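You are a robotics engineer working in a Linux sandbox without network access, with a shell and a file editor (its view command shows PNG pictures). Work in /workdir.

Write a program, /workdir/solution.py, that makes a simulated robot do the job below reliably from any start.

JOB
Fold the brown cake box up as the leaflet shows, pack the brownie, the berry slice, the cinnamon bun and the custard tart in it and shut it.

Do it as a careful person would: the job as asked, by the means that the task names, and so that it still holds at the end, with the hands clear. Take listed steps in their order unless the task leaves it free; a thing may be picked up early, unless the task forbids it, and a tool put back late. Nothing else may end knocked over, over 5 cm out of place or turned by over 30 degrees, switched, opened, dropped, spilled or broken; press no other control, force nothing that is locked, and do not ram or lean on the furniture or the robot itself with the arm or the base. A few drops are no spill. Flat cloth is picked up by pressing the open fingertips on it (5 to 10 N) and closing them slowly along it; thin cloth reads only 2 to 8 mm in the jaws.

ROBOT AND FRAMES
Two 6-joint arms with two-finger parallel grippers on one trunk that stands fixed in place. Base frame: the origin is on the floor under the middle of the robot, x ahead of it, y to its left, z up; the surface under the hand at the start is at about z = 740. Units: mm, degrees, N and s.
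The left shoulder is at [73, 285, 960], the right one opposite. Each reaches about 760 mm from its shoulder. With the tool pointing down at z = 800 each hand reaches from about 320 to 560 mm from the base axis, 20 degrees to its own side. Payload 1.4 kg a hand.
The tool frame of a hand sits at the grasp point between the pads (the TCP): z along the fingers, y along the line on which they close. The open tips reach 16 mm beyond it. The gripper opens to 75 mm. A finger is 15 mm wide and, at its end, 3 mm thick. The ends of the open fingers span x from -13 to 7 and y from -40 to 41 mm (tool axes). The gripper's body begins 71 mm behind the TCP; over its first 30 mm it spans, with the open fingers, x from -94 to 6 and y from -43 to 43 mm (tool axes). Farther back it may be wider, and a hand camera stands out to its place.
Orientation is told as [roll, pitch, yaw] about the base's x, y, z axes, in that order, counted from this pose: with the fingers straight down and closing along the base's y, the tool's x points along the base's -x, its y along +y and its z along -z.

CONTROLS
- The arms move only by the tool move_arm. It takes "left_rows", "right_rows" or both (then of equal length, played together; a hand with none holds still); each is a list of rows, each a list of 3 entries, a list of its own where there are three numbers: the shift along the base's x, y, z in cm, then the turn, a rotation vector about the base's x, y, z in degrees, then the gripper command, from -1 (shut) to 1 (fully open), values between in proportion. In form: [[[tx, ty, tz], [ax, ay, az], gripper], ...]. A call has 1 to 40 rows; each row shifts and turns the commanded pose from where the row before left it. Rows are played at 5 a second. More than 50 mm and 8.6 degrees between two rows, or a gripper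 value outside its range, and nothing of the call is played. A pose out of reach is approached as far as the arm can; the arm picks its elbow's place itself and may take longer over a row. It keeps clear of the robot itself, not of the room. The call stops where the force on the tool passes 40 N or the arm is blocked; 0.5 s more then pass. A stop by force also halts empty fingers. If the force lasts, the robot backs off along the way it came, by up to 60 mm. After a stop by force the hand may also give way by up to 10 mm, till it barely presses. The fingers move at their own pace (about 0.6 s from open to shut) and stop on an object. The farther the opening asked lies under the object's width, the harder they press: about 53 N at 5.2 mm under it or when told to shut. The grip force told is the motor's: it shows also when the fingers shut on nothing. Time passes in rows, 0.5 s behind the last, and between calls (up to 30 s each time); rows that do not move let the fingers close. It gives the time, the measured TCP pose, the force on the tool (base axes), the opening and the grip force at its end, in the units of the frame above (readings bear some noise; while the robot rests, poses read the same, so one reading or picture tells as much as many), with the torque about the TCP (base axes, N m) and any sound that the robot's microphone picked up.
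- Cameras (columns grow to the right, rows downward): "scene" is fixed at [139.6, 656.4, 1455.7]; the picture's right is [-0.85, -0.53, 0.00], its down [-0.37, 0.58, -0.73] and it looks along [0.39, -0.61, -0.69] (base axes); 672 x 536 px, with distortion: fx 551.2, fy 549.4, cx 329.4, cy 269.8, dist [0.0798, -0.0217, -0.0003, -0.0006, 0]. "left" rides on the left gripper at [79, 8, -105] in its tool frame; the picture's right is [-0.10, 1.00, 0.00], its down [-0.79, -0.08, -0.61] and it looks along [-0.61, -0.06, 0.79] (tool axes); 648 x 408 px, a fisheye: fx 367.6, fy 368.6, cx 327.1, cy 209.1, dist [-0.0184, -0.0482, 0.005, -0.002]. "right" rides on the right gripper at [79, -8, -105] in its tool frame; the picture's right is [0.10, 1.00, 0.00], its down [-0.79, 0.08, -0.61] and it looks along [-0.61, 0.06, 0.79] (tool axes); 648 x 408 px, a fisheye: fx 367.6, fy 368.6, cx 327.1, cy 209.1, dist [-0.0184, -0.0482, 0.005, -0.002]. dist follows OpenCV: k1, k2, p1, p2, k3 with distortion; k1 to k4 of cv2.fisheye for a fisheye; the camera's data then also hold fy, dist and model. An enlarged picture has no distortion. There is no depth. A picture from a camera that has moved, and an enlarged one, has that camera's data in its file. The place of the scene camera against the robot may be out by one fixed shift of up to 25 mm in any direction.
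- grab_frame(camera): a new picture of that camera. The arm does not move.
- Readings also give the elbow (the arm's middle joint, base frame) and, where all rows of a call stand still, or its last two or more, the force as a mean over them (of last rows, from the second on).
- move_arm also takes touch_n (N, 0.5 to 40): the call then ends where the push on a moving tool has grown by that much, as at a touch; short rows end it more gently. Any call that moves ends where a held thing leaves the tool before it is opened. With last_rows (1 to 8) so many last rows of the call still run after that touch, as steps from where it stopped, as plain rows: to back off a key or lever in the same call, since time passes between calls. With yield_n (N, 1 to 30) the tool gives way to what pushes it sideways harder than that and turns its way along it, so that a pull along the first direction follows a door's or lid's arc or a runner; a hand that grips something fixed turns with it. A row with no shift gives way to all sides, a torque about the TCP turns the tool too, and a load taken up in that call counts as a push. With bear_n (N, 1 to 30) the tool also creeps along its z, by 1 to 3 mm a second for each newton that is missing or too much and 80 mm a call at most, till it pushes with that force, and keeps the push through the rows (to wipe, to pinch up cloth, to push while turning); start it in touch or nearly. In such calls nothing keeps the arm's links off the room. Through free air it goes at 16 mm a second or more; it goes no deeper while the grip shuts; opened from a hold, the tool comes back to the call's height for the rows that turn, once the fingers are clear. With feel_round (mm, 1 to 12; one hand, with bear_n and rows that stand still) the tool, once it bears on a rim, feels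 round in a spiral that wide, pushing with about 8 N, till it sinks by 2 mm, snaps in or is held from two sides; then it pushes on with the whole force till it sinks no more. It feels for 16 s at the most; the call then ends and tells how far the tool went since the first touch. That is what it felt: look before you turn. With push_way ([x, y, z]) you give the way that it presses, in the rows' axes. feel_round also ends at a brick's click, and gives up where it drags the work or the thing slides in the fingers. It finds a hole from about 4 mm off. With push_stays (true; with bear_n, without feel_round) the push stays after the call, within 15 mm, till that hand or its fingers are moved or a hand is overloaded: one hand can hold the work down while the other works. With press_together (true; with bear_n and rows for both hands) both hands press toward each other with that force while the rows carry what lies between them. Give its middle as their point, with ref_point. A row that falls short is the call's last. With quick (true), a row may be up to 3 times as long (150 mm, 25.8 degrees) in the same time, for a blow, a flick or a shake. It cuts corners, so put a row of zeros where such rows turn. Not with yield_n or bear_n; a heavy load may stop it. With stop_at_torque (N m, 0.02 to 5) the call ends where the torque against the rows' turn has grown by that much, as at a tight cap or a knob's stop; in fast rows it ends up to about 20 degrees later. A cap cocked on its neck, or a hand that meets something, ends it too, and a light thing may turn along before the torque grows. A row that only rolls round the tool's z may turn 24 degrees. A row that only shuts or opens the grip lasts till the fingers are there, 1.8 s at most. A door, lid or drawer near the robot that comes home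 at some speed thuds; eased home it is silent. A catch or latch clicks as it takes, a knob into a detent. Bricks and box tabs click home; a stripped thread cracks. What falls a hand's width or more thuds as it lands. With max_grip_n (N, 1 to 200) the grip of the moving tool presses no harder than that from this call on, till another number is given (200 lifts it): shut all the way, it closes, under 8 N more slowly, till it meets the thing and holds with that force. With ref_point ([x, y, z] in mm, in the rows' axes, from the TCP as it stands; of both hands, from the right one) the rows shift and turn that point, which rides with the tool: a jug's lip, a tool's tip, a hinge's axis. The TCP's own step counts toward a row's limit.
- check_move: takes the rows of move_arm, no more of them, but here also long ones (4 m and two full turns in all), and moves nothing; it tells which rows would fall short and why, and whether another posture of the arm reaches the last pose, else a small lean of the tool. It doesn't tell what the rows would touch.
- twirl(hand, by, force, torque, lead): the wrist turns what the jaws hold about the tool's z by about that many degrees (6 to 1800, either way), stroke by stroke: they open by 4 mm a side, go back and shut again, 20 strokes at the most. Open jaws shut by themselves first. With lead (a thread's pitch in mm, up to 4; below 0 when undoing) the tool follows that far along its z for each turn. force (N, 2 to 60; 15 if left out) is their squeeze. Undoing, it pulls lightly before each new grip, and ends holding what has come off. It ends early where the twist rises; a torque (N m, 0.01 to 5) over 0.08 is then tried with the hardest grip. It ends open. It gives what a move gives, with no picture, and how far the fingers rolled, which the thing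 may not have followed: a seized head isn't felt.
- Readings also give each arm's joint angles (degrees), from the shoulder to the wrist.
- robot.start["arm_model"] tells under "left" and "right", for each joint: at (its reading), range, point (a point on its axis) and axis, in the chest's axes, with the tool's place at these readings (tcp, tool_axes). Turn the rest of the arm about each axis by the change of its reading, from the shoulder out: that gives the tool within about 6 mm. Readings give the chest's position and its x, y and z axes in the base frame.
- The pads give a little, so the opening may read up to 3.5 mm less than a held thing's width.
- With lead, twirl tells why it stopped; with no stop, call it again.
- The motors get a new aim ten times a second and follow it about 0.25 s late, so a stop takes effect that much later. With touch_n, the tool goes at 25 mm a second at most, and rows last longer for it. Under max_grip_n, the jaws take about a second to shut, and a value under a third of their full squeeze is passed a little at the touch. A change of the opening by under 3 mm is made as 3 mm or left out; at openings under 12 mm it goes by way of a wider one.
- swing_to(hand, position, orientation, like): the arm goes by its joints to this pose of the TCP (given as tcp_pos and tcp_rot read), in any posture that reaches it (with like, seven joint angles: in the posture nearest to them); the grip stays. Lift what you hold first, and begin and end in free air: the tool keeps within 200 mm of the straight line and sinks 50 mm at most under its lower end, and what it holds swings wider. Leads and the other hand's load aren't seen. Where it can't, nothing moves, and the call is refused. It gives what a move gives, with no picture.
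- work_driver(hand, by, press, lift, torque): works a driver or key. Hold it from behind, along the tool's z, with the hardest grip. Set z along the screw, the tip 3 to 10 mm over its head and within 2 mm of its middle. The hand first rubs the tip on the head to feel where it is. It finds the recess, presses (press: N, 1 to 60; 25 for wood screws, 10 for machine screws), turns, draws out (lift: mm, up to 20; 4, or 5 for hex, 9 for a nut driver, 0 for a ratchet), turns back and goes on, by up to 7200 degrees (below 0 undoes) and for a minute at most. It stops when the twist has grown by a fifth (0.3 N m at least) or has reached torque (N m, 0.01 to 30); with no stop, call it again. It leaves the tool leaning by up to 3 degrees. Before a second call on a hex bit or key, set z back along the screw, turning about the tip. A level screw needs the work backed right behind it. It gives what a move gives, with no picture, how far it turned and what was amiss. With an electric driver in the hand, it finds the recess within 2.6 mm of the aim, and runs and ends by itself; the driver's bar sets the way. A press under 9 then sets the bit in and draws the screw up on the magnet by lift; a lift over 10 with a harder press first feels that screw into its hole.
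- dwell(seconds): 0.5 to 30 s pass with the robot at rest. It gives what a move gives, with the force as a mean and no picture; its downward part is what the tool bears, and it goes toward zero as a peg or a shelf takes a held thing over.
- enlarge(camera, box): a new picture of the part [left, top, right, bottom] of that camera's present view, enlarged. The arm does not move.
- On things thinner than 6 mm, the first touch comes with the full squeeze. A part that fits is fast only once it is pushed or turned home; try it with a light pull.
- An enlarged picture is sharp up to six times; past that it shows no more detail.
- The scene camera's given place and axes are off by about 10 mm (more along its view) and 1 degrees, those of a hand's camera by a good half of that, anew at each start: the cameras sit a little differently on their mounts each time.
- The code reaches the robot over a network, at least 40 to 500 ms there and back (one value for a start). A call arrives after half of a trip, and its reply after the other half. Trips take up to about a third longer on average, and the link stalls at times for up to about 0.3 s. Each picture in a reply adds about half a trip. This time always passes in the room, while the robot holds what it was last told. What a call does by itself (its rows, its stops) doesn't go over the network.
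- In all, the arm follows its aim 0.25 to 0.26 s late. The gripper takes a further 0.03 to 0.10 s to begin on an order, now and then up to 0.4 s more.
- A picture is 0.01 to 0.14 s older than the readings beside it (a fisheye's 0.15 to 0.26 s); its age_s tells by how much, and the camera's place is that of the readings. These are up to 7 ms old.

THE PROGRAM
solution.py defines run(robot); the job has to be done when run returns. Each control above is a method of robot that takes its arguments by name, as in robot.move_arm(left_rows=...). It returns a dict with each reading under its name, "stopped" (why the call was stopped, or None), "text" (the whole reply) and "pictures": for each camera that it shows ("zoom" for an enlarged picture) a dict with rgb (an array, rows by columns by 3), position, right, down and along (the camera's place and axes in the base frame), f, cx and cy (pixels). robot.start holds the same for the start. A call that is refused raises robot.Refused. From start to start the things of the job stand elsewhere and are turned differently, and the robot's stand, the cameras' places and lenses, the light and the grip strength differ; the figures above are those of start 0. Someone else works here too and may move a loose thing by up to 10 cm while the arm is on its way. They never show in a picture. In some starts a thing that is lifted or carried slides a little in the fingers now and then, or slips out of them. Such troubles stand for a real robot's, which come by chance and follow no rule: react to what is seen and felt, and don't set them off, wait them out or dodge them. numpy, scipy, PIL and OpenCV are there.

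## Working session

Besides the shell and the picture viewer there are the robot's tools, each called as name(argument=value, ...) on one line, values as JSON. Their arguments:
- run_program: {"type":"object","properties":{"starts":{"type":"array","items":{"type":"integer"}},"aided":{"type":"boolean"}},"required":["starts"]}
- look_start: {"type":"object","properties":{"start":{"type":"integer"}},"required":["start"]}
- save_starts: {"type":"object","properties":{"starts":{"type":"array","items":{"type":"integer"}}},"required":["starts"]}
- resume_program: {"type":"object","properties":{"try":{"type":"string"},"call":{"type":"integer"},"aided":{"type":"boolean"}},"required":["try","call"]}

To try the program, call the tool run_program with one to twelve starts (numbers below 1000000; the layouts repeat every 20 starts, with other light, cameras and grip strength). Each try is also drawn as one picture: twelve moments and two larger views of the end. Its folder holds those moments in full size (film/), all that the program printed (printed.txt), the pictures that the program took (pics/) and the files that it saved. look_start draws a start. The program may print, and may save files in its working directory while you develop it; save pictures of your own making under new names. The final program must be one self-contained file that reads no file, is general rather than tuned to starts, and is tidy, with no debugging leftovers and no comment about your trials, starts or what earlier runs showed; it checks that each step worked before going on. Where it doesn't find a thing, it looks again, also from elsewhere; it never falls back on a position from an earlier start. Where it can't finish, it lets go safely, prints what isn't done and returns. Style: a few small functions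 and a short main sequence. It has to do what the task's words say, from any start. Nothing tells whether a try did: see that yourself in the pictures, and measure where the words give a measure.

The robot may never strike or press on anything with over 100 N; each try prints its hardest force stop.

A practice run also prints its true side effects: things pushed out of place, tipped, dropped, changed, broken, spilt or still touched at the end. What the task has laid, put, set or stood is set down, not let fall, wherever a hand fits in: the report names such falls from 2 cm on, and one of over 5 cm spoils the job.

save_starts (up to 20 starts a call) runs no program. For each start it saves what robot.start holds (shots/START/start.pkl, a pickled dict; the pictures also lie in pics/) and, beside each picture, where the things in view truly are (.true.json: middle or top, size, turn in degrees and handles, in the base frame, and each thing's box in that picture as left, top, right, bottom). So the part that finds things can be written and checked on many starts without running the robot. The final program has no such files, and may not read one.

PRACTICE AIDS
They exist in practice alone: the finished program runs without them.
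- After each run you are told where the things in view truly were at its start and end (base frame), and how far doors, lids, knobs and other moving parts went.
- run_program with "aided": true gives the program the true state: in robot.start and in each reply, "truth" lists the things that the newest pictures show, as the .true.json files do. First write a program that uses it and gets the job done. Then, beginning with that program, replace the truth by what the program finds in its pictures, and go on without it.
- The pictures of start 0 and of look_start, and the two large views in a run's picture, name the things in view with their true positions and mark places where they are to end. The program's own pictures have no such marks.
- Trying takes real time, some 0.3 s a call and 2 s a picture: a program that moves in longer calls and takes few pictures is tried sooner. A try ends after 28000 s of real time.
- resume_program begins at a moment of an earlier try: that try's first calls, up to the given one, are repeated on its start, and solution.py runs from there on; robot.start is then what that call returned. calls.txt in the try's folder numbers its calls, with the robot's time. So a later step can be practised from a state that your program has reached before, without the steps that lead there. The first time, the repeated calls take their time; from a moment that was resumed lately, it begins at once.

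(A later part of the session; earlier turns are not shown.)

```bash
cd /workdir && wc -l d3/*.py && cat d3/cakes.py
```

```text
   100 d3/arm.py
   149 d3/belief.py
   113 d3/blank.py
   181 d3/cakes.py
    95 d3/carry.py
    89 d3/close.py
   259 d3/core.py
   112 d3/dbg.py
    15 d3/e1.py
    19 d3/e2.py
    19 d3/e2_full.py
    40 d3/e3.py
    92 d3/eye.py
    81 d3/flaps.py
   116 d3/front.py
   110 d3/geo.py
   110 d3/lid.py
    24 d3/lint.py
    22 d3/main.py
    50 d3/off.py
   146 d3/rig.py
    50 d3/shut.py
    88 d3/sides.py
   141 d3/survey.py
  2221 total


# ---------------------------------------------------------------- the cakes

CAKES = {'brownie': (52, 52), 'berry slice': (58, 46), 'cinnamon bun': (50,), 'custard tart': (54,)}
HUES = {'brownie': (0.57, 1), 'berry slice': (1, 99), 'cinnamon bun': (0.1, 0.57), 'custard tart': (0.1, 0.57)}
SLOTS = np.array([(-35, 36), (35, 36), (-35, -32), (35, -32)])
LEANS = (25, 30, 20, 35, 40, 44, 10, 0)
FOOT, CARRIED, GENTLY = TABLE + 7, TABLE + 63, 3


def cake_colours(view):
    """At the height of the cakes' tops: the redness; a hue that glare does not change, 0 for grey; and what may be card."""
    (pic, camera), grid = view, GRID + 24 * Z
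    red, green, blue = np.moveaxis(top_view([view], grid), 2, 0)
    hue = np.nan_to_num((red - green) / np.maximum(red - blue, 0.01)) * (red**2 - green**2 > 0.105 * np.minimum(red, 1)**2)
    hue[(sample(pic['grey'], project(pic, apply(inv(camera), grid))) > 243) & (blue > 0.8 * red)] = 1.4  # icing, in glare
    return red, hue, (hue < 0.57) & (blue > 0.5 * red)


def cake_top(colours, name, near, box):
    """Where, about that point, the colours are those of a cake's top."""
    (red, hue, card), (low, high), off = colours, HUES[name], np.linalg.norm(GRID - near, axis=2)
    top = (hue > low) & (hue <= high) & (off < 30 + 10 * len(CAKES[name])) & (red > 0.6 * np.median(red[off < 15]))
    return grown(grown(top & ~(card & (np.abs(apply(inv(box), near)[:2]).max() < 125)), 1), -2)


def find_cakes(view, box, likely):
    """For each cake that a picture shows well: how steeply it is seen, its name, and the frame under it with x along its longer side."""
    red, hue, card = colours = cake_colours(view)
    yellow = grown(cv2.blur(((hue > 0.1) & (hue < 0.37) & ~card).astype(float), (13, 13)) > 0.25, 3)
    for (name, (low, high)), where in zip(HUES.items(), (likely, likely, likely & ~yellow, likely & yellow)):
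        share = cv2.blur(((hue > low) & (hue <= high) & ~card).astype(float), (13, 13)) * where
        for patch in sorted(patches(share > 0.6), key=lambda patch: -share[patch].max())[:3]:
            near = GRID[patch & (share > share[patch].max() - 0.02)].mean(0)
            top, steep = cake_top(colours, name, near, box), unit(view[1][:3, 3] - near - 24 * Z)[2]
            if steep > 0.7 and top.any() and np.isfinite(red[np.linalg.norm(GRID - near, axis=2) < 28]).all():
                frame, half = frame_round(GRID[patches(top)[0]])
                if np.abs(np.sort(2 * half + 9) - sorted(CAKES[name])).max() < 13:
                    yield steep, name, at_height(frame, FOOT) @ pose(R=rot(Z, 90 * (half[1] > half[0])))
                    break


def cake_shift(view, name, cake, box):
    """How far a cake lies from this frame, told by the flanks and the far side of its top; None if it is not about there."""
    size, away = np.array(CAKES[name]) / 2 - 3, unit((cake - view[1])[:3, 3] * [1, 1, 0])
    P = GRID[:33, :33] - GRID[16, 16]
    out = np.linalg.norm(P, axis=2) - size if len(size) == 1 else (np.abs(P @ cake[:3, :2]) - size).max(2)
    face, rim = out < 0, (out > 0) & (out < 10) & (P @ away > -10)
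    score = cv2.filter2D(cake_top(cake_colours(view), name, cake[:3, 3], box).astype(float), -1, face / face.sum() - rim / rim.sum())
    if score.max() > 0.35:
        return (GRID[score > score.max() - 0.05].mean(0) - cake[:3, 3]) * [1, 1, 0]


def overlook_tracks(middle, box, angles):
    """Looks down past the fingertips at a point of the table."""
    out = unit([middle[0] - 60, middle[1] + 300, 0])
    for tilt, far, turn in product((0, 12, 24), (350, 300), (-90, 90, -60, 60, -30, 30, 0)):
        way = unit(np.tan(np.radians(tilt)) * out - Z)
        eye = tool_pose([*middle, TABLE + 25] - far * way, way, rot(Z, turn) @ -out)
        yield (tilt, far, turn), [[(eye @ pose(TIP, rot(Y, 26)) @ pose([-79, 0, 105]), 75)]]


def seek_cakes(rig):
    """Looks into the box and at the slate, and then round about, till it has seen all four cakes."""
    box, slate, found, rig.cakes = rig.belief.box()[:2, 3], rig.slate[:2, 3], [], {}
    likely = (np.linalg.norm(GRID[:, :, None, :2] - [box, slate], axis=3).min(2) < 230) & (GRID[..., 0] > rig.table_edge + 20)
    for middle in (box, slate, (box + slate) / 2, box - [40, 30], *(slate + way for way in ([0, -110], [110, 0], [-110, 0], [0, 110])), box + [60, -120]):
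        tracks = partial(overlook_tracks, middle)
        room, key, _ = roomiest(choices(rig, 'right', tracks), other_arm(rig, 'right'))
        if room > 6:
            go_to(rig, 'right', tracks, key)
            rig.look('right', spans=(0, 130) if middle is box else (0,))
            found += find_cakes(rig.view, rig.belief.box(), likely)
            rig.cakes = {name: frame for _, name, frame in sorted(found, key=lambda cake: cake[0])}
            noted_cakes([rig.view], None, rig.cakes)  # DEBUG
        if len(rig.cakes) == len(CAKES) and (middle is not box or not loose_cakes(rig)):
            rig.food = cake_solids(rig, CAKES)
            return
    raise Trouble('a cake is not found')


def cake_solids(rig, names):
    return [block([-27, -27, 0], [27, 27, 27], rig.cakes[name]) for name in names]


def slot_offsets(rig, name):
    """How far a cake lies from each of the four places in the box."""
    return np.abs(apply(inv(rig.belief.box()), rig.cakes[name][:3, 3])[:2] - SLOTS).max(1)


def loose_cakes(rig):
    return [name for name in CAKES if slot_offsets(rig, name).min() > 13]


def cake_grasp(lean):
    return back(tool_pose(16 * Z, rot(Y, -lean) @ -Z, -X), -8)


def slot_frame(box, slot):
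    return box @ pose([*slot, CARD + 2], rot(Z, 90))


def put_tracks(slot, leans, box, angles):
    for lean in leans:
        put = slot_frame(box, slot)
        yield lean, [[(T @ cake_grasp(lean), 0) for T in (at_height(put, CARRIED), put)]]


def packing_room(rig, box):
    return min(room_for(rig, 'right', [partial(put_tracks, slot, (25, 30) if slot[1] > 0 else (40,))], (), box) for slot in SLOTS)


def pack_tracks(name, cake, slot, box, angles):
    """Takes a cake, carries it low and level, or else tipping it a little, and sets it down at that place in the box."""
    size, put = CAKES[name], slot_frame(box, slot)
    for tip, lean, turn in product((0, 12), LEANS, (0, 180, 90, 270) if len(size) > 1 else range(0, 360, 30)):
        take, grasps = cake @ pose(R=rot(Z, turn)), [cake_grasp(a) for a in np.linspace(lean - tip, lean, 9)]
        way, T = [(B @ grasp, 0) for B, grasp in zip(between(at_height(take, CARRIED), at_height(put, CARRIED), 9), grasps)], take @ grasps[0]
        yield (lean, turn, tip), ([(above(back(T, 60), 25), 75), (above(T, 35), 75), (T, 75)], way, [(put @ grasps[-1], 0)])


def reach_cake(rig, name, tracks, key):
    """Comes to a cake, with a last look from just over it. Gives the rest of the track."""
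    cake, state = rig.cakes[name], (rig.belief.box(), rig.belief.angles())
    go_to(rig, 'right', partial(tracks, cake), key)
    follow(rig, 'right', dict(tracks(cake, *state))[key][0][1:2], step=15, wait=2)
    pic, camera = rig.picture('right')
    shift, across = cake_shift((pic, camera(rig.belief.mean)), name, cake, state[0]), rig.tool('right')[:3, 1]
    noted_cakes([(pic, camera(rig.belief.mean))], None, {name: cake}); print('  %s off' % name, None if shift is None else shift[:2] @ (cake[:3, :3] @ rot(Z, key[1]))[:2, :2], key)  # DEBUG
    if shift is None or np.linalg.norm(shift) > 22 or abs(shift @ across) > 13:
        raise Trouble(f'the {name} is not where it was')
    come, *rest = dict(tracks(pose((shift + shift @ across * across) / 2) @ cake, *state))[key]
    rig.settle('right', come[1][0], 1.2)
    follow(rig, 'right', come[2:], step=8)
    if rig.push('right')[2] < -8:
        raise Trouble('a finger has come down on something')
    rig.settle('right', come[2][0], 1.5)
    return rest


def pack_cake(rig):
    """Packs the loose cake that is easiest to bring to the next free place."""
    loose, plans = loose_cakes(rig), []
    for name in [name for name in loose if slot_offsets(rig, name).min() < 45] or loose:
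        free = np.all([slot_offsets(rig, other) > 54 for other in CAKES if other != name], axis=0)
        rig.food = cake_solids(rig, set(loose) - {name})
        for slot in SLOTS[free][:1]:
            room, key, _ = roomiest(choices(rig, 'right', partial(pack_tracks, name, rig.cakes[name], slot)), other_arm(rig, 'right'), 15)
            plans.append((room, name, key, slot))
    name, key, slot = needs_room(max(plans, key=lambda plan: plan[0], default=[-np.inf]))
    way, down = reach_cake(rig, name, lambda cake, *state: pack_tracks(name, cake, slot, *state), key)
    rig.grip('right', 0, max_grip_n=GENTLY, wait=14)
    tell(rig, 'right', 'grip')  # DEBUG
    for part, pace in ((way[:1], 10), (way[1:], 25), (down, 8)):
        if rig.width('right') < 30:
            raise Trouble(f'the {name} is not in the hand')
        if part is down:
            rig.settle('right', way[-1][0], 1.2)
        follow(rig, 'right', part, step=pace, turn=5)
    rig.settle('right', down[0][0], 1.5)
    tell(rig, 'right', 'put')  # DEBUG
    opening = rig.width('right') + 13
    rig.grip('right', opening, wait=5)
    follow(rig, 'right', [(way[-1][0], opening)], step=10)


def pack_cakes(rig):
    for _ in range(14):
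        try:
            if 'right' in rig.busy or packing_room(rig, rig.belief.box()) < 0:
                shift_box(rig, (370, 80, -25), partial(packing_room, rig))
            seek_cakes(rig)
            if not loose_cakes(rig):
                in_box(); print('    seen:', *[apply(inv(rig.belief.box()), c[:3, 3])[:2].round() for c in rig.cakes.values()])  # DEBUG
                return
            pack_cake(rig)
        except Trouble as trouble:
            print(f'Another try to pack a cake: {trouble}.')
            let_go(rig)
    raise Trouble('could not pack the cakes')
```

```bash
cd /workdir && cat d3/rig.py d3/arm.py
```

```text
# ---------------------------------------------------------------- the robot

TIP = np.array([0, 0, 16.0])


class Trouble(Exception):
    """A step did not work."""


class Rig:
    """The robot, moved by where its hands truly are."""

    def __init__(self, robot):
        self.robot, self.last, self.belief = robot, robot.start, Belief()
        self.command = {hand: self.reading(hand) for hand in SIDE}
        self.opening = {hand: 75.0 for hand in SIDE}
        self.told = {hand: inv(self.reading(hand)) @ camera_pose(robot.start['pictures'][hand]) for hand in SIDE}
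        self.mount, self.mount_fit, self.looked_from = dict(self.told), dict.fromkeys(SIDE, 0), dict(self.command)
        self.leaflet, self.food, self.cakes, self.table_edge, self.slate, self.view = [], [], {}, 0, None, None
        self.busy, self.clicks, self.grip_key, self.grasp, self.last_key, self.failed_key = set(), 0, None, None, None, None
        for hand in SIDE:
            self.fit_mount(hand, prepare(robot.start['pictures'][hand]))

    def fit_mount(self, hand, pic):
        """Takes a camera's place on its hand from the picture that shows the open fingers best."""
        if self.mount_fit[hand] < 0.8 and self.width(hand) > 50:
            fit, mount = camera_in_hand(pic, self.told[hand], self.width(hand))
            if fit > self.mount_fit[hand]:
                self.mount_fit[hand], self.mount[hand] = fit, mount

    def reading(self, hand):
        return pose(self.last[hand + '_tcp_pos'], Rotation.from_euler('xyz', self.last[hand + '_tcp_rot'], degrees=True).as_matrix() @ DOWN)

    def joints(self, hand):
        return np.delete(np.array(self.last[hand + '_joint angles'], float), 2)

    def width(self, hand):
        return min(75.0, self.last[hand + '_width'])

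    def tool(self, hand):
        """Where the tool truly is."""
        return self.reading(hand) @ twist(self.belief.error(hand, self.joints(hand)) @ self.belief.mean)

    def joints_for(self, hand, T):
        q = self.belief.joints(hand, T)
        if not np.isnan(q[0]):
            q = ik(hand, T @ inv(twist(self.belief.error(hand, q) @ self.belief.mean)))
        if np.isnan(q[0]):
            raise Trouble(f'the {hand} hand cannot reach {T[:3, 3].round()}')
        return in_range(q)

    def aim(self, hand, T, force=None, at=TIP):
        """The pose to command so that the soft arm comes to T, pushing with that force at that point of the tool."""
        q = self.joints_for(hand, T)
        return fk(hand, q if force is None else in_range(q + torques(hand, q, force, at) / STIFFNESS))

    def steps(self, hand, way, step, turn):
        """Divides a list of (commanded pose, opening) into rows' worth."""
        steps, last = [], self.command[hand]
        for T, opening in way:
            shift, spin = T[:3, 3] - last[:3, 3], untwist(T @ inv(last))[3:]
            n = int(max(np.linalg.norm(shift) / step, np.linalg.norm(spin) / turn)) + 1
            steps += [(pose(last[:3, 3] + shift * i / n, twist(np.r_[0, 0, 0, spin * i / n])[:3, :3] @ last[:3, :3]), opening) for i in range(1, n + 1)]
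            last = T
        return steps

    def row(self, hand, T, opening):
        shift, spin = T[:3, 3] - self.command[hand][:3, 3], untwist(T @ inv(self.command[hand]))[3:]
        self.command[hand], self.opening[hand] = T, opening
        return [(shift / 10).tolist(), spin.tolist(), float(np.clip(opening / 37.5 - 1, -1, 1))]

    def play(self, ways, step=40, turn=8, wait=0, **options):
        """Moves one hand or both along their ways; false if they did not get to the end."""
        while ways:
            steps = {hand: self.steps(hand, way, step, turn) for hand, way in ways.items()}
            count = max(map(len, steps.values())) + wait
            steps = {hand: s + s[-1:] * (count - len(s)) for hand, s in steps.items()}
            self.last = self.robot.move_arm(**{hand + '_rows': [self.row(hand, *s) for s in steps[hand][:40]] for hand in steps}, **options)
            note(self, ways)  # DEBUG
            text, played = self.last['text'], 40
            self.clicks += text.count('click')
            if short := re.search(r'out of reach\D*(\d+)', text):
                self.command.update({hand: self.reading(hand) if f'{hand} hand out of' in text else s[int(short[1]) - 1][0] for hand, s in steps.items()})
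                return False
            if self.last['stopped']:
                holding = {hand: [(self.command[hand], self.opening[hand])] for hand in self.busy - set(ways)}
                self.command = {hand: self.reading(hand) for hand in SIDE}
                if 'left the tool' not in text or not self.play(holding, step=15):
                    return False
                played = int(re.search(r'stopped in row (\d+)', text)[1]) - 1
            ways, wait = {hand: s[played:] for hand, s in steps.items() if s[played:]}, 0
        return True

    def go(self, hand, T, opening=None, force=None, at=TIP, **options):
        return self.play({hand: [(self.aim(hand, T, force, at), self.opening[hand] if opening is None else opening)]}, **options)

    def grip(self, hand, opening, **options):
        return self.play({hand: [(self.command[hand], opening)]}, **options)

    def settle(self, hand, T, within=0.8):
        """Takes up what the joints' friction leaves of a move through free air."""
        for _ in range(4):
            if np.linalg.norm(apply(self.tool(hand), TIP) - apply(T, TIP)) < within:
                break
            q = ik(hand, self.command[hand]) + self.joints_for(hand, T) - ik(hand, self.reading(hand))
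            if np.isnan(q[0]) or not self.play({hand: [(fk(hand, in_range(q)), self.opening[hand])]}):
                break

    def push(self, hand):
        return -np.array(self.last[hand + '_ft_force'])

    def picture(self, hand):
        """A new picture, and the function that gives its camera's true pose from the belief's mean."""
        self.last = {**self.last, **self.robot.grab_frame(camera=hand)}
        pic, other = prepare(self.last['pictures'][hand]), OTHER[hand]
        self.fit_mount(hand, pic)
        read, error = camera_pose(pic) @ inv(self.told[hand]), self.belief.error(hand, self.joints(hand))
        keep = 0.9 * np.exp(-np.linalg.norm(untwist(inv(self.looked_from[hand]) @ read) / [150, 150, 150, 40, 40, 40]))
        self.belief.loosen((hand, 'slack'), SLACK * np.sqrt(1 - keep**2), keep)
        self.looked_from[hand] = read

        def camera(mean):
            return read @ twist(error @ mean) @ self.mount[hand]

        body = np.vstack([balls(other, self.joints(other), self.width(other)), CHEST])
        body[:, :3] = apply(inv(camera(self.belief.mean)), body[:, :3])
        hide_robot(pic, self.mount[hand], self.width(hand), body)
        return pic, camera

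    def look(self, hand, shifted=3.0, spans=(0, 130)):
        """Brings the belief up to date with a picture of the box, which may have shifted. False if it is not found."""
        pic, camera = self.picture(hand)
        self.belief.loosen('box', np.array([1, 1, 0, 0, 0, 0.4]) * shifted)
        for crease in ('back', 'lid') * int(self.belief.angles()['lid'] > 15):
            self.belief.loosen(crease, np.sqrt(np.maximum(0, 9 - self.belief.spread(crease)**2)))
        for span in spans:
            belief = deepcopy(self.belief)
            found = belief.update(pic, camera, span)
            noted(self, hand, pic, camera, belief, span)  # DEBUG
            if found:
                self.belief.mean, self.belief.cov = belief.mean, belief.cov
                break
        self.view = pic, camera(self.belief.mean)
        return found


# ---------------------------------------------------------------- the arms

SIDE = {'left': 1, 'right': -1}
OTHER = {'left': 'right', 'right': 'left'}
LOW, HIGH = np.array([-148, -88, 2, -88, 2, -118.0]), np.array([173, 118, 175, 88, 178, 118.0])
STIFFNESS = np.array([4000, 6000, 6000, 350, 330, 200.0])  # N mm a degree
UPPER, FORE, CRANK, WRIST = 264.0, 245.0, 60.0, 74.0
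TCP = np.array([44.0, 0, 166.3])


def chain(hand, q):
    """The tool's pose, and a point and the axis of each joint."""
    s, q = SIDE[hand], np.radians(q)
    e = np.array([np.cos(q[0]), -s * np.sin(q[0]), 0])
    n, foot = np.array([-e[1], e[0], 0]), np.array([60.0, 300.0 * s, 960.0])
    upper, fore, crank, d, up = (np.sin(a) * e + np.cos(a) * Z for a in (q[1], q[1] + q[2], q[1] + q[2] - np.pi / 2, q[1:4].sum(), q[1:4].sum() - np.pi / 2))
    shoulder = foot + 20 * e
    elbow = shoulder + UPPER * upper
    wrist = elbow + FORE * fore + CRANK * crank
    centre, b = wrist + WRIST * d, s * (q[4] - np.pi / 2)
    z = np.cos(b) * d + np.sin(b) * n
    y0 = np.cos(b) * n - np.sin(b) * d
    y, x = np.cos(q[5]) * y0 - s * np.sin(q[5]) * up, -np.cos(q[5]) * up - s * np.sin(q[5]) * y0
    R = np.column_stack([x, y, z])
    return pose(centre + R @ TCP, R), np.array([foot, shoulder, elbow, wrist, centre, centre]), np.array([-s * Z, n, n, n, s * up, -s * z])


def fk(hand, q):
    return chain(hand, q)[0]


def ik(hand, T):
    """The joint angles for a pose of the tool; NaN where it is out of reach."""
    s, R = SIDE[hand], T[:3, :3]
    w = T[:3, 3] - R @ TCP - [60, 300 * s, 960]
    turn = np.arctan2(w[1], w[0])
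    e, n = np.array([np.cos(turn), np.sin(turn), 0]), np.array([-np.sin(turn), np.cos(turn), 0])
    pitch, b = np.arctan2(-R[2, 2], R[:, 2] @ e), np.arcsin(np.clip(R[:, 2] @ n, -1, 1))
    pitch += 2 * np.pi * (pitch < -2)
    d, up = np.cos(pitch) * e - np.sin(pitch) * Z, np.sin(pitch) * e + np.cos(pitch) * Z
    r, h = (w - WRIST * d) @ e - 20, w[2] - WRIST * d[2]
    far, fore = np.hypot(r, h), np.hypot(FORE, CRANK)
    if not 30 < far < UPPER + fore - 1:
        return np.full(6, np.nan)
    a1 = np.arctan2(h, r) + np.arccos((UPPER**2 + far**2 - fore**2) / (2 * UPPER * far))
    a2 = np.arctan2(h - UPPER * np.sin(a1), r - UPPER * np.cos(a1)) - np.arctan2(CRANK, FORE)
    roll = np.arctan2(R[:, 1] @ up, R[:, 1] @ (np.cos(b) * n - np.sin(b) * d))
    return np.degrees([-s * turn, np.pi / 2 - a1, a1 - a2, pitch + a2, np.pi / 2 + s * b, -s * roll])


def torques(hand, q, force, at):
    """Joint torques (N mm) for a force at a point of the tool."""
    T, points, axes = chain(hand, q)
    return np.cross(axes, apply(T, at) - points) @ force


def hand_balls(hand, width):
    """Balls (x, y, z, radius) that cover the gripper, in the tool's frame."""
    finger = np.array([[0, 1.5, 12, 5], [-6, 2.5, 0, 9], [-8, 4, -18, 12], [-6, 9, -40, 14], [-30, 7, -38, 13], [-8, 11, -60, 16], [-38, 10, -60, 15], [-70, 8, -64, 14]])
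    half = np.vstack([finger + [0, width / 2, 0, 0], [[x, 28, -88, 24] for x in (-12, -45, -78)]])
    middle = [[-44, 0, z, 33] for z in (-115, -145, -170)] + [[-88, 0, -115, 22], [79, 8 * SIDE[hand], -108, 22], [45, 0, -125, 12], [12, 0, -135, 12]]
    return np.vstack([half, half * [1, -1, 1, 1], middle])


def balls(hand, q, width, tool=None):
    """Balls that cover the gripper and the arm, in the base frame; tool is its true pose, if that is known."""
    T, (_, shoulder, elbow, wrist, centre, _), axes = chain(hand, q)
    b, up = hand_balls(hand, width), SIDE[hand] * axes[4]
    b[:, :3] = apply(T if tool is None else tool, b[:, :3])
    links = [apply(T, [-88, 0, -115]), centre + 45 * up, (centre + wrist) / 2 + 25 * up, *np.linspace(wrist, elbow, 6), *np.linspace(elbow, shoulder, 5)[1:4]]
    return np.vstack([b, np.c_[links, [22, 36, 34, 40] + [42] * 8]])


def gap(a, b):
    return (np.linalg.norm(a[:, None, :3] - b[None, :, :3], axis=2) - a[:, None, 3] - b[None, :, 3]).min()


def block(low, high, T=np.eye(4)):
    """A block as a solid: nine bounding planes."""
    return np.vstack([np.c_[np.eye(3), np.negative(high)], np.c_[-np.eye(3), low]])[np.arange(9) % 6] @ inv(T)


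BODY = [block([-100, -440, 772], [170, 440, 846]), block([0, 240, 838], [120, 360, 1000]), block([0, -360, 838], [120, -240, 1000])]
CHEST = np.array([[x, y, 825, 22] for x in range(0, 151, 25) for y in range(-425, 426, 25)])


def clearance(b, solids):
    """The least distance between balls and solids."""
    return ((np.reshape(solids, (-1, 9, 4)) @ np.c_[b[:, :3], np.ones(len(b))].T).max(1) - b[:, 3]).min(initial=999)


def in_range(q):
    return np.clip(q, LOW + 1, HIGH - 1)


def margin(q):
    """Degrees to the nearest end of a joint's range; the tool's roll may fall a little short."""
    return np.nan_to_num((np.minimum(q - LOW, HIGH - q) + [0, 0, 0, 0, 0, 2]).min(), nan=-99)
```

```bash
cd /workdir && cat d3/core.py d3/carry.py
```

```text
# ---------------------------------------------------------------- planning
# A track is a list of parts, a part a list of (pose, opening); the first part brings the hand to the card.
# A step offers its tracks as tracks(box, angles), each under a key.

ELBOW_ROOM = 35
PARK = {hand: ik(hand, pose([250, 560 * s, 960], rot(Z, 50 * s) @ DOWN)) for hand, s in SIDE.items()}


def tool_pose(tips, way, camera):
    """The tool with the middle of its fingertips at a point, pointing this way, its camera toward that side."""
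    z = unit(way)
    x = unit(camera - np.dot(camera, z) * z)
    return pose(np.asarray(tips, float) - 16 * z, np.column_stack([x, np.cross(z, x), z]))


def back(T, by):
    return T @ pose(-by * Z)


def above(T, by):
    return pose(by * Z) @ T


def at_height(T, z):
    return above(T, z - T[2, 3])


def cards(box, angles, but=()):
    """The panels that stand off the table, as solids."""
    return [SHAPES[name][0] @ inv(box @ T) for name, T in folded(angles).items() if name not in but and apply(T, SHAPES[name][1])[:, 2].max() > 9]


def likely_cards(belief, box):
    """The card as solids, with the flaps that are not known at several angles."""
    spreads = {crease: belief.spread(crease)[0] for crease in belief.unsure() if belief.spread(crease)[0] > 9}
    return [solid for k in ((-1.6, 0, 1.6) if spreads else (0,))
            for solid in cards(box, {crease: angle + k * spreads.get(crease, 0) for crease, angle in belief.angles().items()})]


def other_arm(rig, hand):
    """Balls on the other arm, where it holds something or else where it is parked."""
    hand = OTHER[hand]
    return balls(hand, rig.joints(hand) if hand in rig.busy else PARK[hand], rig.width(hand))


def spare(rig, b, card):
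    """The room round an arm's balls, in mm; a mm from the card counts as 3."""
    palm = b[:-11][b[:-11, 3] > 12]
    return min(clearance(b[:-3], BODY + rig.leaflet + rig.food), 3 * clearance(b, card), gap(palm, b[-3:]), (palm[:, 2] - palm[:, 3]).min() - TABLE + 10)


def choices(rig, hand, tracks, moving=(), box=None):
    """(room, key, balls on the arm's way) for each track that the hand could take; a degree left to a joint counts as 3 mm."""
    box, angles = rig.belief.box() if box is None else box, rig.belief.angles()
    whole, still = likely_cards(rig.belief, box), cards(box, angles, moving)
    for key, track in tracks(box, angles):
        stops = [(T, width, still if i else whole) for i, part in enumerate(track) for T, width in part[:-1:max(1, len(part) // 4)] + part[-1:]]
        joints = [rig.belief.joints(hand, T) for T, _, _ in stops]
        least = min(min(3 * margin(q), 2 * (q[2] - 30)) for q in joints)
        if least > 0:
            way = [balls(hand, q, width, T) for q, (T, width, _) in zip(joints, stops)]
            yield min(least, *(spare(rig, b, stop[2]) for b, stop in zip(way, stops))) - 9 * (key == rig.failed_key), key, np.vstack(way)


def first_best(plans, enough):
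    """Of plans that begin with their room, the first with enough, or else that with the most."""
    best = (-np.inf, None, None)
    for plan in plans:
        best = max(best, plan, key=lambda plan: plan[0])
        if best[0] >= enough:
            break
    return best


def roomiest(options, arm, enough=30):
    return first_best(((min(least, gap(way, arm) - ELBOW_ROOM), key, way) for least, key, way in options), enough)


def roomiest_pair(lefts, rights, enough=25):
    """(room, the left hand's key, the right one's) for two hands that work at once."""
    lefts, rights = (sorted(options, key=lambda option: -min(option[0], enough)) for options in (lefts, rights))
    best = (-np.inf, None, None)
    for left, right in product(lefts, rights):
        if min(left[0], right[0], enough) > best[0]:
            best = max(best, (min(left[0], right[0], gap(left[2], right[2]) - ELBOW_ROOM), left[1], right[1]), key=lambda plan: plan[0])
    return best


def standing_room(rig, box, angles):
    """The room that the box would have on the table at this place."""
    P = apply(box, edge_points(folded(angles), slice(None, None, 3))[0])
    walls = apply(box, [[-87, -45, 0], [-87, 45, 0], [0, 91, 0]])[:, 0].min() - rig.table_edge
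    return min(clearance(np.c_[P, np.zeros(len(P))], BODY + rig.leaflet + rig.food), walls + 25)


def best_place(rig, usual, work, enough=25, turn=8):
    """A place for the box near the usual (x, y, yaw), with room for it and, by work(box), for the hands."""
    offsets = np.array(list(product(range(-3, 4), range(-3, 4), range(-3, 4) if turn else [0])))
    best, now, angles = (-np.inf, None), rig.belief.box(), rig.belief.angles()
    for offset in offsets[np.argsort((offsets**2).sum(1), kind='stable')]:
        x, y, yaw = usual + offset * [20, 25, turn]
        box = pose([x, y, now[2, 3]], rot(Z, yaw))
        least = min(standing_room(rig, B, angles) + more for B, more in zip(between(now, box, 3)[1:], (15, 0)))
        if least > best[0]:
            best = max(best, (min(least, work(box)), box), key=lambda b: b[0])
        if best[0] > enough - 1.5 * (offset**2).sum():
            break
    print('  place room %.0f' % best[0], untwist(best[1])[[0, 1, 5]])  # DEBUG
    return needs_room(best)[0]


# ---------------------------------------------------------------- moving

def follow(rig, hand, part, force=None, **options):
    if not rig.play({hand: [(rig.aim(hand, T, force), width) for T, width in part]}, **options):
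        raise Trouble(f'the {hand} hand ran into something')


def joint_path(corners):
    """Joint angles a row apart, from the first of these to the last."""
    return [q for a, b in zip(corners, corners[1:]) if np.abs(b - a).max() > 0.01
            for q in np.linspace(a, b, int(np.abs((b - a) / [4.5, 4.5, 5, 7, 7, 7]).max()) + 2)[1:]]


def travel(rig, hand, goal, width):
    """Swings the arm to these joint angles, raised as far as it takes to clear what is in the way."""
    start, card, arm = rig.joints(hand), likely_cards(rig.belief, rig.belief.box()), balls(OTHER[hand], rig.joints(OTHER[hand]), 75)

    def raised(first, second, bend):
        up = np.array([0, -1, bend, 1 - bend, 0, 0])
        return joint_path([start, *np.clip([start + first * up, goal + second * up], LOW + 3, HIGH - 3), goal])

    def cost(path):
        return sum(max(0, 70 - min(spare(rig, b, card), gap(b, arm) - ELBOW_ROOM))**2 for b in (balls(hand, q, 75) for q in path)) + 300 * len(path)

    if np.abs(goal - start).max() > 1:
        path = min((raised(a, b, bend) for a in (0, 12, 28) for b in (0, 12, 28) for bend in (0, 0.6)), key=cost)
        rig.play({hand: [(fk(hand, q), width) for q in path]}, step=48, turn=8.4, max_grip_n=200)
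        rig.command[hand] = rig.reading(hand)
        if np.abs(rig.joints(hand) - goal).max() > 12:
            raise Trouble(f'the {hand} arm did not get through')


def park(rig, hand):
    if hand not in rig.busy and np.abs(rig.joints(hand) - PARK[hand]).max() > 6:
        travel(rig, hand, PARK[hand], 75)


def choose(rig, hand, tracks, moving=()):
    return needs_room(roomiest(choices(rig, hand, tracks, moving), other_arm(rig, hand)))[0]


def needs_room(plan):
    if len(plan) != 2: said('  room %.0f' % plan[0], *[p for p in plan[1:] if isinstance(p, tuple)])  # DEBUG
    if plan[0] < -10:
        raise Trouble('there is no room to work')
    return plan[1:]


def go_to(rig, hand, tracks, key):
    park(rig, OTHER[hand])
    rig.last_key = key
    start, width = dict(tracks(rig.belief.box(), rig.belief.angles()))[key][0][0]
    travel(rig, hand, rig.joints_for(hand, start), width)


def approach(rig, hand, tracks, key):
    """Goes to the start of a track and looks there. Gives the track as the box is then seen."""
    belief, before = rig.belief, rig.belief.box()
    go_to(rig, hand, tracks, key)
    if not rig.look(hand):
        raise Trouble(f'the {hand} hand does not see the box')
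    if np.linalg.norm(untwist(inv(before) @ belief.box()) * [1, 1, 1, 0, 0, 2]) > 35:
        raise Trouble('the box has been moved')
    return dict(tracks(belief.box(), belief.angles()))[key]


def press(rig, hand, T, force, at=TIP, deepest=15):
    """Builds up this push, a mostly downward one, at that point of the tool, over the pose T and not far under it."""
    for _ in range(8):
        pressed, height = -rig.push(hand)[2], (rig.tool(hand) - T)[2, 3]
        if pressed > -force[2] - 4 or height < -deepest:
            break
        rig.go(hand, above(T, height), force=force * min(1, (pressed + 10) / -force[2]), at=at, step=8)


def withdraw(rig, hand):
    """Eases off, opens the hand and draws it back and up, or else up and away from the trunk."""
    T, opening = rig.reading(hand), min(75, rig.width(hand) + 27)
    if np.abs(rig.joints(hand) - PARK[hand]).max() > 6:
        way = [(T, rig.opening[hand]), *[(T, opening)] * 3, (above(back(T, 50), 35), opening)]
        if not rig.play({hand: way}, step=15, max_grip_n=200):
            rig.play({hand: [(pose([15, 0, 80]) @ T, opening)]}, step=15)
    rig.busy.discard(hand)


def let_go(rig):
    rig.failed_key = rig.last_key
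    for hand in SIDE:
        withdraw(rig, hand)
        rig.belief.loosen(hand, ARM_ERRORS / 4)


def between(A, B, count):
    """Poses from A to B, both lying flat."""
    turn = untwist(B @ inv(A))[5]
    return [pose(A[:3, 3] + f * (B - A)[:3, 3], rot(Z, f * turn) @ A[:3, :3]) for f in np.linspace(0, 1, count)]


class Stance:
    """A hand's way of working at a crease. In the crease's frame x points outward, away from the floor of the box.
    The fingers close along x, the camera lies toward c * y, and the hand leans toward the camera.
    Pad 1 is the outer one, pad -1 the inner one, 0 their middle."""

    def __init__(self, rig, hand, box, crease, offset, c, lean):
        _, at, axis, _ = PANELS[crease]
        self.rig, self.hand, self.crease, self.c, self.lean = rig, hand, crease, c, lean
        self.frame = box @ pose(np.array([*at, 0]) + offset * np.abs(axis), np.column_stack([np.cross(Z, axis), -axis, Z]))

    def corner(self, pad, width):
        return np.array([np.interp(self.lean, [-5, 5], [-5, 6.5]), self.c * pad * width / 2, 16])

    def pose(self, x, z, width=0, tilt=0, pad=-1):
        """The tool's pose with that pad's tip at (x, z), the hand tilted inward."""
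        R = rot(Y, -tilt) @ rot(X, -self.c * self.lean) @ np.column_stack([self.c * Y, self.c * X, -Z])
        return self.frame @ pose([x, 0, z] - R @ self.corner(pad, width), R)

    def part(self, keys):
        return [(self.pose(*key), key[2]) for key in keys]

    def stop(self, x, z, width=0, tilt=0, pad=-1, force=(0, 0), opening=None):
        aim = self.rig.aim(self.hand, self.pose(x, z, width, tilt, pad), self.frame[:3, [0, 2]] @ force, self.corner(pad, width))
        return aim, width if opening is None else opening

    def go(self, *stops, **options):
        if not self.rig.play({self.hand: stops}, **options):
            raise Trouble(f'the {self.hand} hand ran into something')

    def width(self):
        return self.rig.width(self.hand)

    def tip(self, pad=-1, more=0):
        return apply(inv(self.frame) @ self.rig.tool(self.hand), self.corner(pad, self.width() + more))[[0, 2]]

    def tilt(self):
        return np.degrees(np.arcsin(self.c * self.rig.tool(self.hand)[2, 1]))

    def push(self):
        return self.rig.push(self.hand) @ self.frame[:3, [0, 2]]


def stances(rig, hand, crease, offsets, leans, parts):
    """The tracks that these parts, lists of (x, z, width, tilt), give in each stance."""
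    def tracks(box, angles):
        for key in ((offset, c, lean) for lean in leans for offset in offsets for c in (-1, 1)):
            yield key, [Stance(rig, hand, box, crease, *key).part(keys) for keys in parts]
    return tracks


# ---------------------------------------------------------------- shifting the box

HOME = (395, 190, 0)


def tipped(box, grasp, most):
    """The part in which a hand tips the box forward, over its front crease."""
    return [(above(box, min(2, a / 5)) @ hinge([0, -91.5, 0], X, a) @ grasp, 0) for a in np.linspace(0, most, 12 if most else 1)]


def carry_tracks(goal, tip, box, angles):
    for lean, s, v, c in product((20, 30, 10, 0) if tip else (0, 20, -20), (-1, 1), (-35,) if tip else (25, -25), (-1, 1)):
        if angles['side', s] > 55:
            grasp = folded({('side', s): min(88, angles['side', s])})['side', s] @ tool_pose([s * 110, v, 1.5], rot(Z, s * lean) @ (-s * X), c * Y)
            yield (lean, s, v, c), ([(back(box @ grasp, 70), 60), (box @ grasp, 60)], [(B @ grasp, 0) for B in between(box, goal, 8)],
                                    tipped(goal, grasp, tip), [(goal @ grasp, 40), (back(goal @ grasp, 70), 40)])


def pinch(rig, hand, force=200):
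    """Shuts a hand on card."""
    rig.grip(hand, 0, max_grip_n=force, wait=3 if force > 100 else 10)
    if rig.width(hand) < 1.2:
        raise Trouble(f'the {hand} hand missed the card')


def slide(rig, hand, goal):
    """Slides the box, which that hand holds, to a new place, or as near as the arm can. Gives the hand's pose in the box's frame."""
    belief, now = rig.belief, rig.belief.box()
    grasp, far = inv(now) @ rig.tool(hand), np.linalg.norm(untwist(inv(now) @ goal))
    if not rig.play({hand: [(rig.aim(hand, B @ grasp, -1.5 * Z), 0) for B in between(now, goal, 8)]}, step=15, turn=3, wait=1):
        got = rig.tool(hand) @ inv(grasp)
        goal = pose([*got[:2, 3], goal[2, 3]], rot(Z, untwist(got)[5]))
    belief.mean[belief.at['box']] = untwist(goal)
    belief.loosen('box', np.array([1, 1, 0, 0, 0, 0.4]) * min(8, far / 4))
    if rig.last['stopped']:
        raise Trouble(f'the {hand} hand ran into something')
    return grasp


def carry(rig, goal, tip=0):
    """The left hand slides the box to a place by a side wall, and there tips it forward by that much."""
    tracks = partial(carry_tracks, goal, tip)
    come, *_, leave = approach(rig, 'left', tracks, choose(rig, 'left', tracks, PANELS))
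    follow(rig, 'left', come, step=20)
    pinch(rig, 'left')
    grasp = slide(rig, 'left', goal)
    arc, leave = tipped(rig.belief.box(), grasp, tip), [(rig.belief.box() @ inv(goal) @ T, width) for T, width in leave]
    if tip:
        rig.belief.expect('front', 0.4 * tip, 10)
        follow(rig, 'left', arc + arc[::-1], step=15, turn=5)
    rig.grip('left', 40, wait=2)
    follow(rig, 'left', leave, step=20)


def room_for(rig, hand, steps, moving, box=None):
    """The room that a hand has for all of these steps' tracks."""
    arm = balls(OTHER[hand], PARK[OTHER[hand]], 0)
    return min(roomiest(choices(rig, hand, tracks, moving, box), arm)[0] for tracks in steps)


def drag_tracks(goal, box, angles):
    for turn in range(0, 360, 45):
        grasp = tool_pose([0, 20, CARD], -Z, rot(Z, turn) @ X)
        yield (turn,), ([(above(box @ grasp, 110), 60), (box @ grasp, 60)], [(B @ grasp, 60) for B in between(box, goal, 8)], [(above(goal @ grasp, 80), 60)])


def drag(rig, goal):
    """The left hand presses on the floor of the box and slides it to a place."""
    tracks = partial(drag_tracks, goal)
    come, way, leave = approach(rig, 'left', tracks, choose(rig, 'left', tracks, PANELS))
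    follow(rig, 'left', [(above(come[-1][0], 5), 60)], step=20)
    press(rig, 'left', come[-1][0], -16 * Z)
    rig.belief.mean[rig.belief.at['box']] = untwist(goal)
    rig.belief.loosen('box', [25, 25, 0, 0, 0, 6])
    for T, width in way[1:]:
        follow(rig, 'left', [(at_height(T, rig.tool('left')[2, 3]), width)], 6 * unit((T - way[0][0])[:3, 3]) - 16 * Z, step=10)
    follow(rig, 'left', leave, step=20)


def make_room(rig, steps, moving, usual=HOME):
    """Brings the box to where the left hand has room for these steps, unless it has that here."""
    belief, work = rig.belief, partial(room_for, rig, 'left', steps, moving)

    def worth(box):
        return min(work(box), standing_room(rig, box, belief.angles()) + 15, 115 - np.linalg.norm(box[:2, 3] - usual[:2]))

    if worth(belief.box()) < 15:
        move, goal = carry, best_place(rig, usual, work)
        if room_for(rig, 'left', [partial(carry_tracks, goal, 0)], PANELS) < 5:
            move, goal = drag, best_place(rig, (*usual[:2], untwist(belief.box())[5]), work, turn=0)
        if worth(goal) > worth(belief.box()) + 4:
            move(rig, goal)
            inspect(rig)
```

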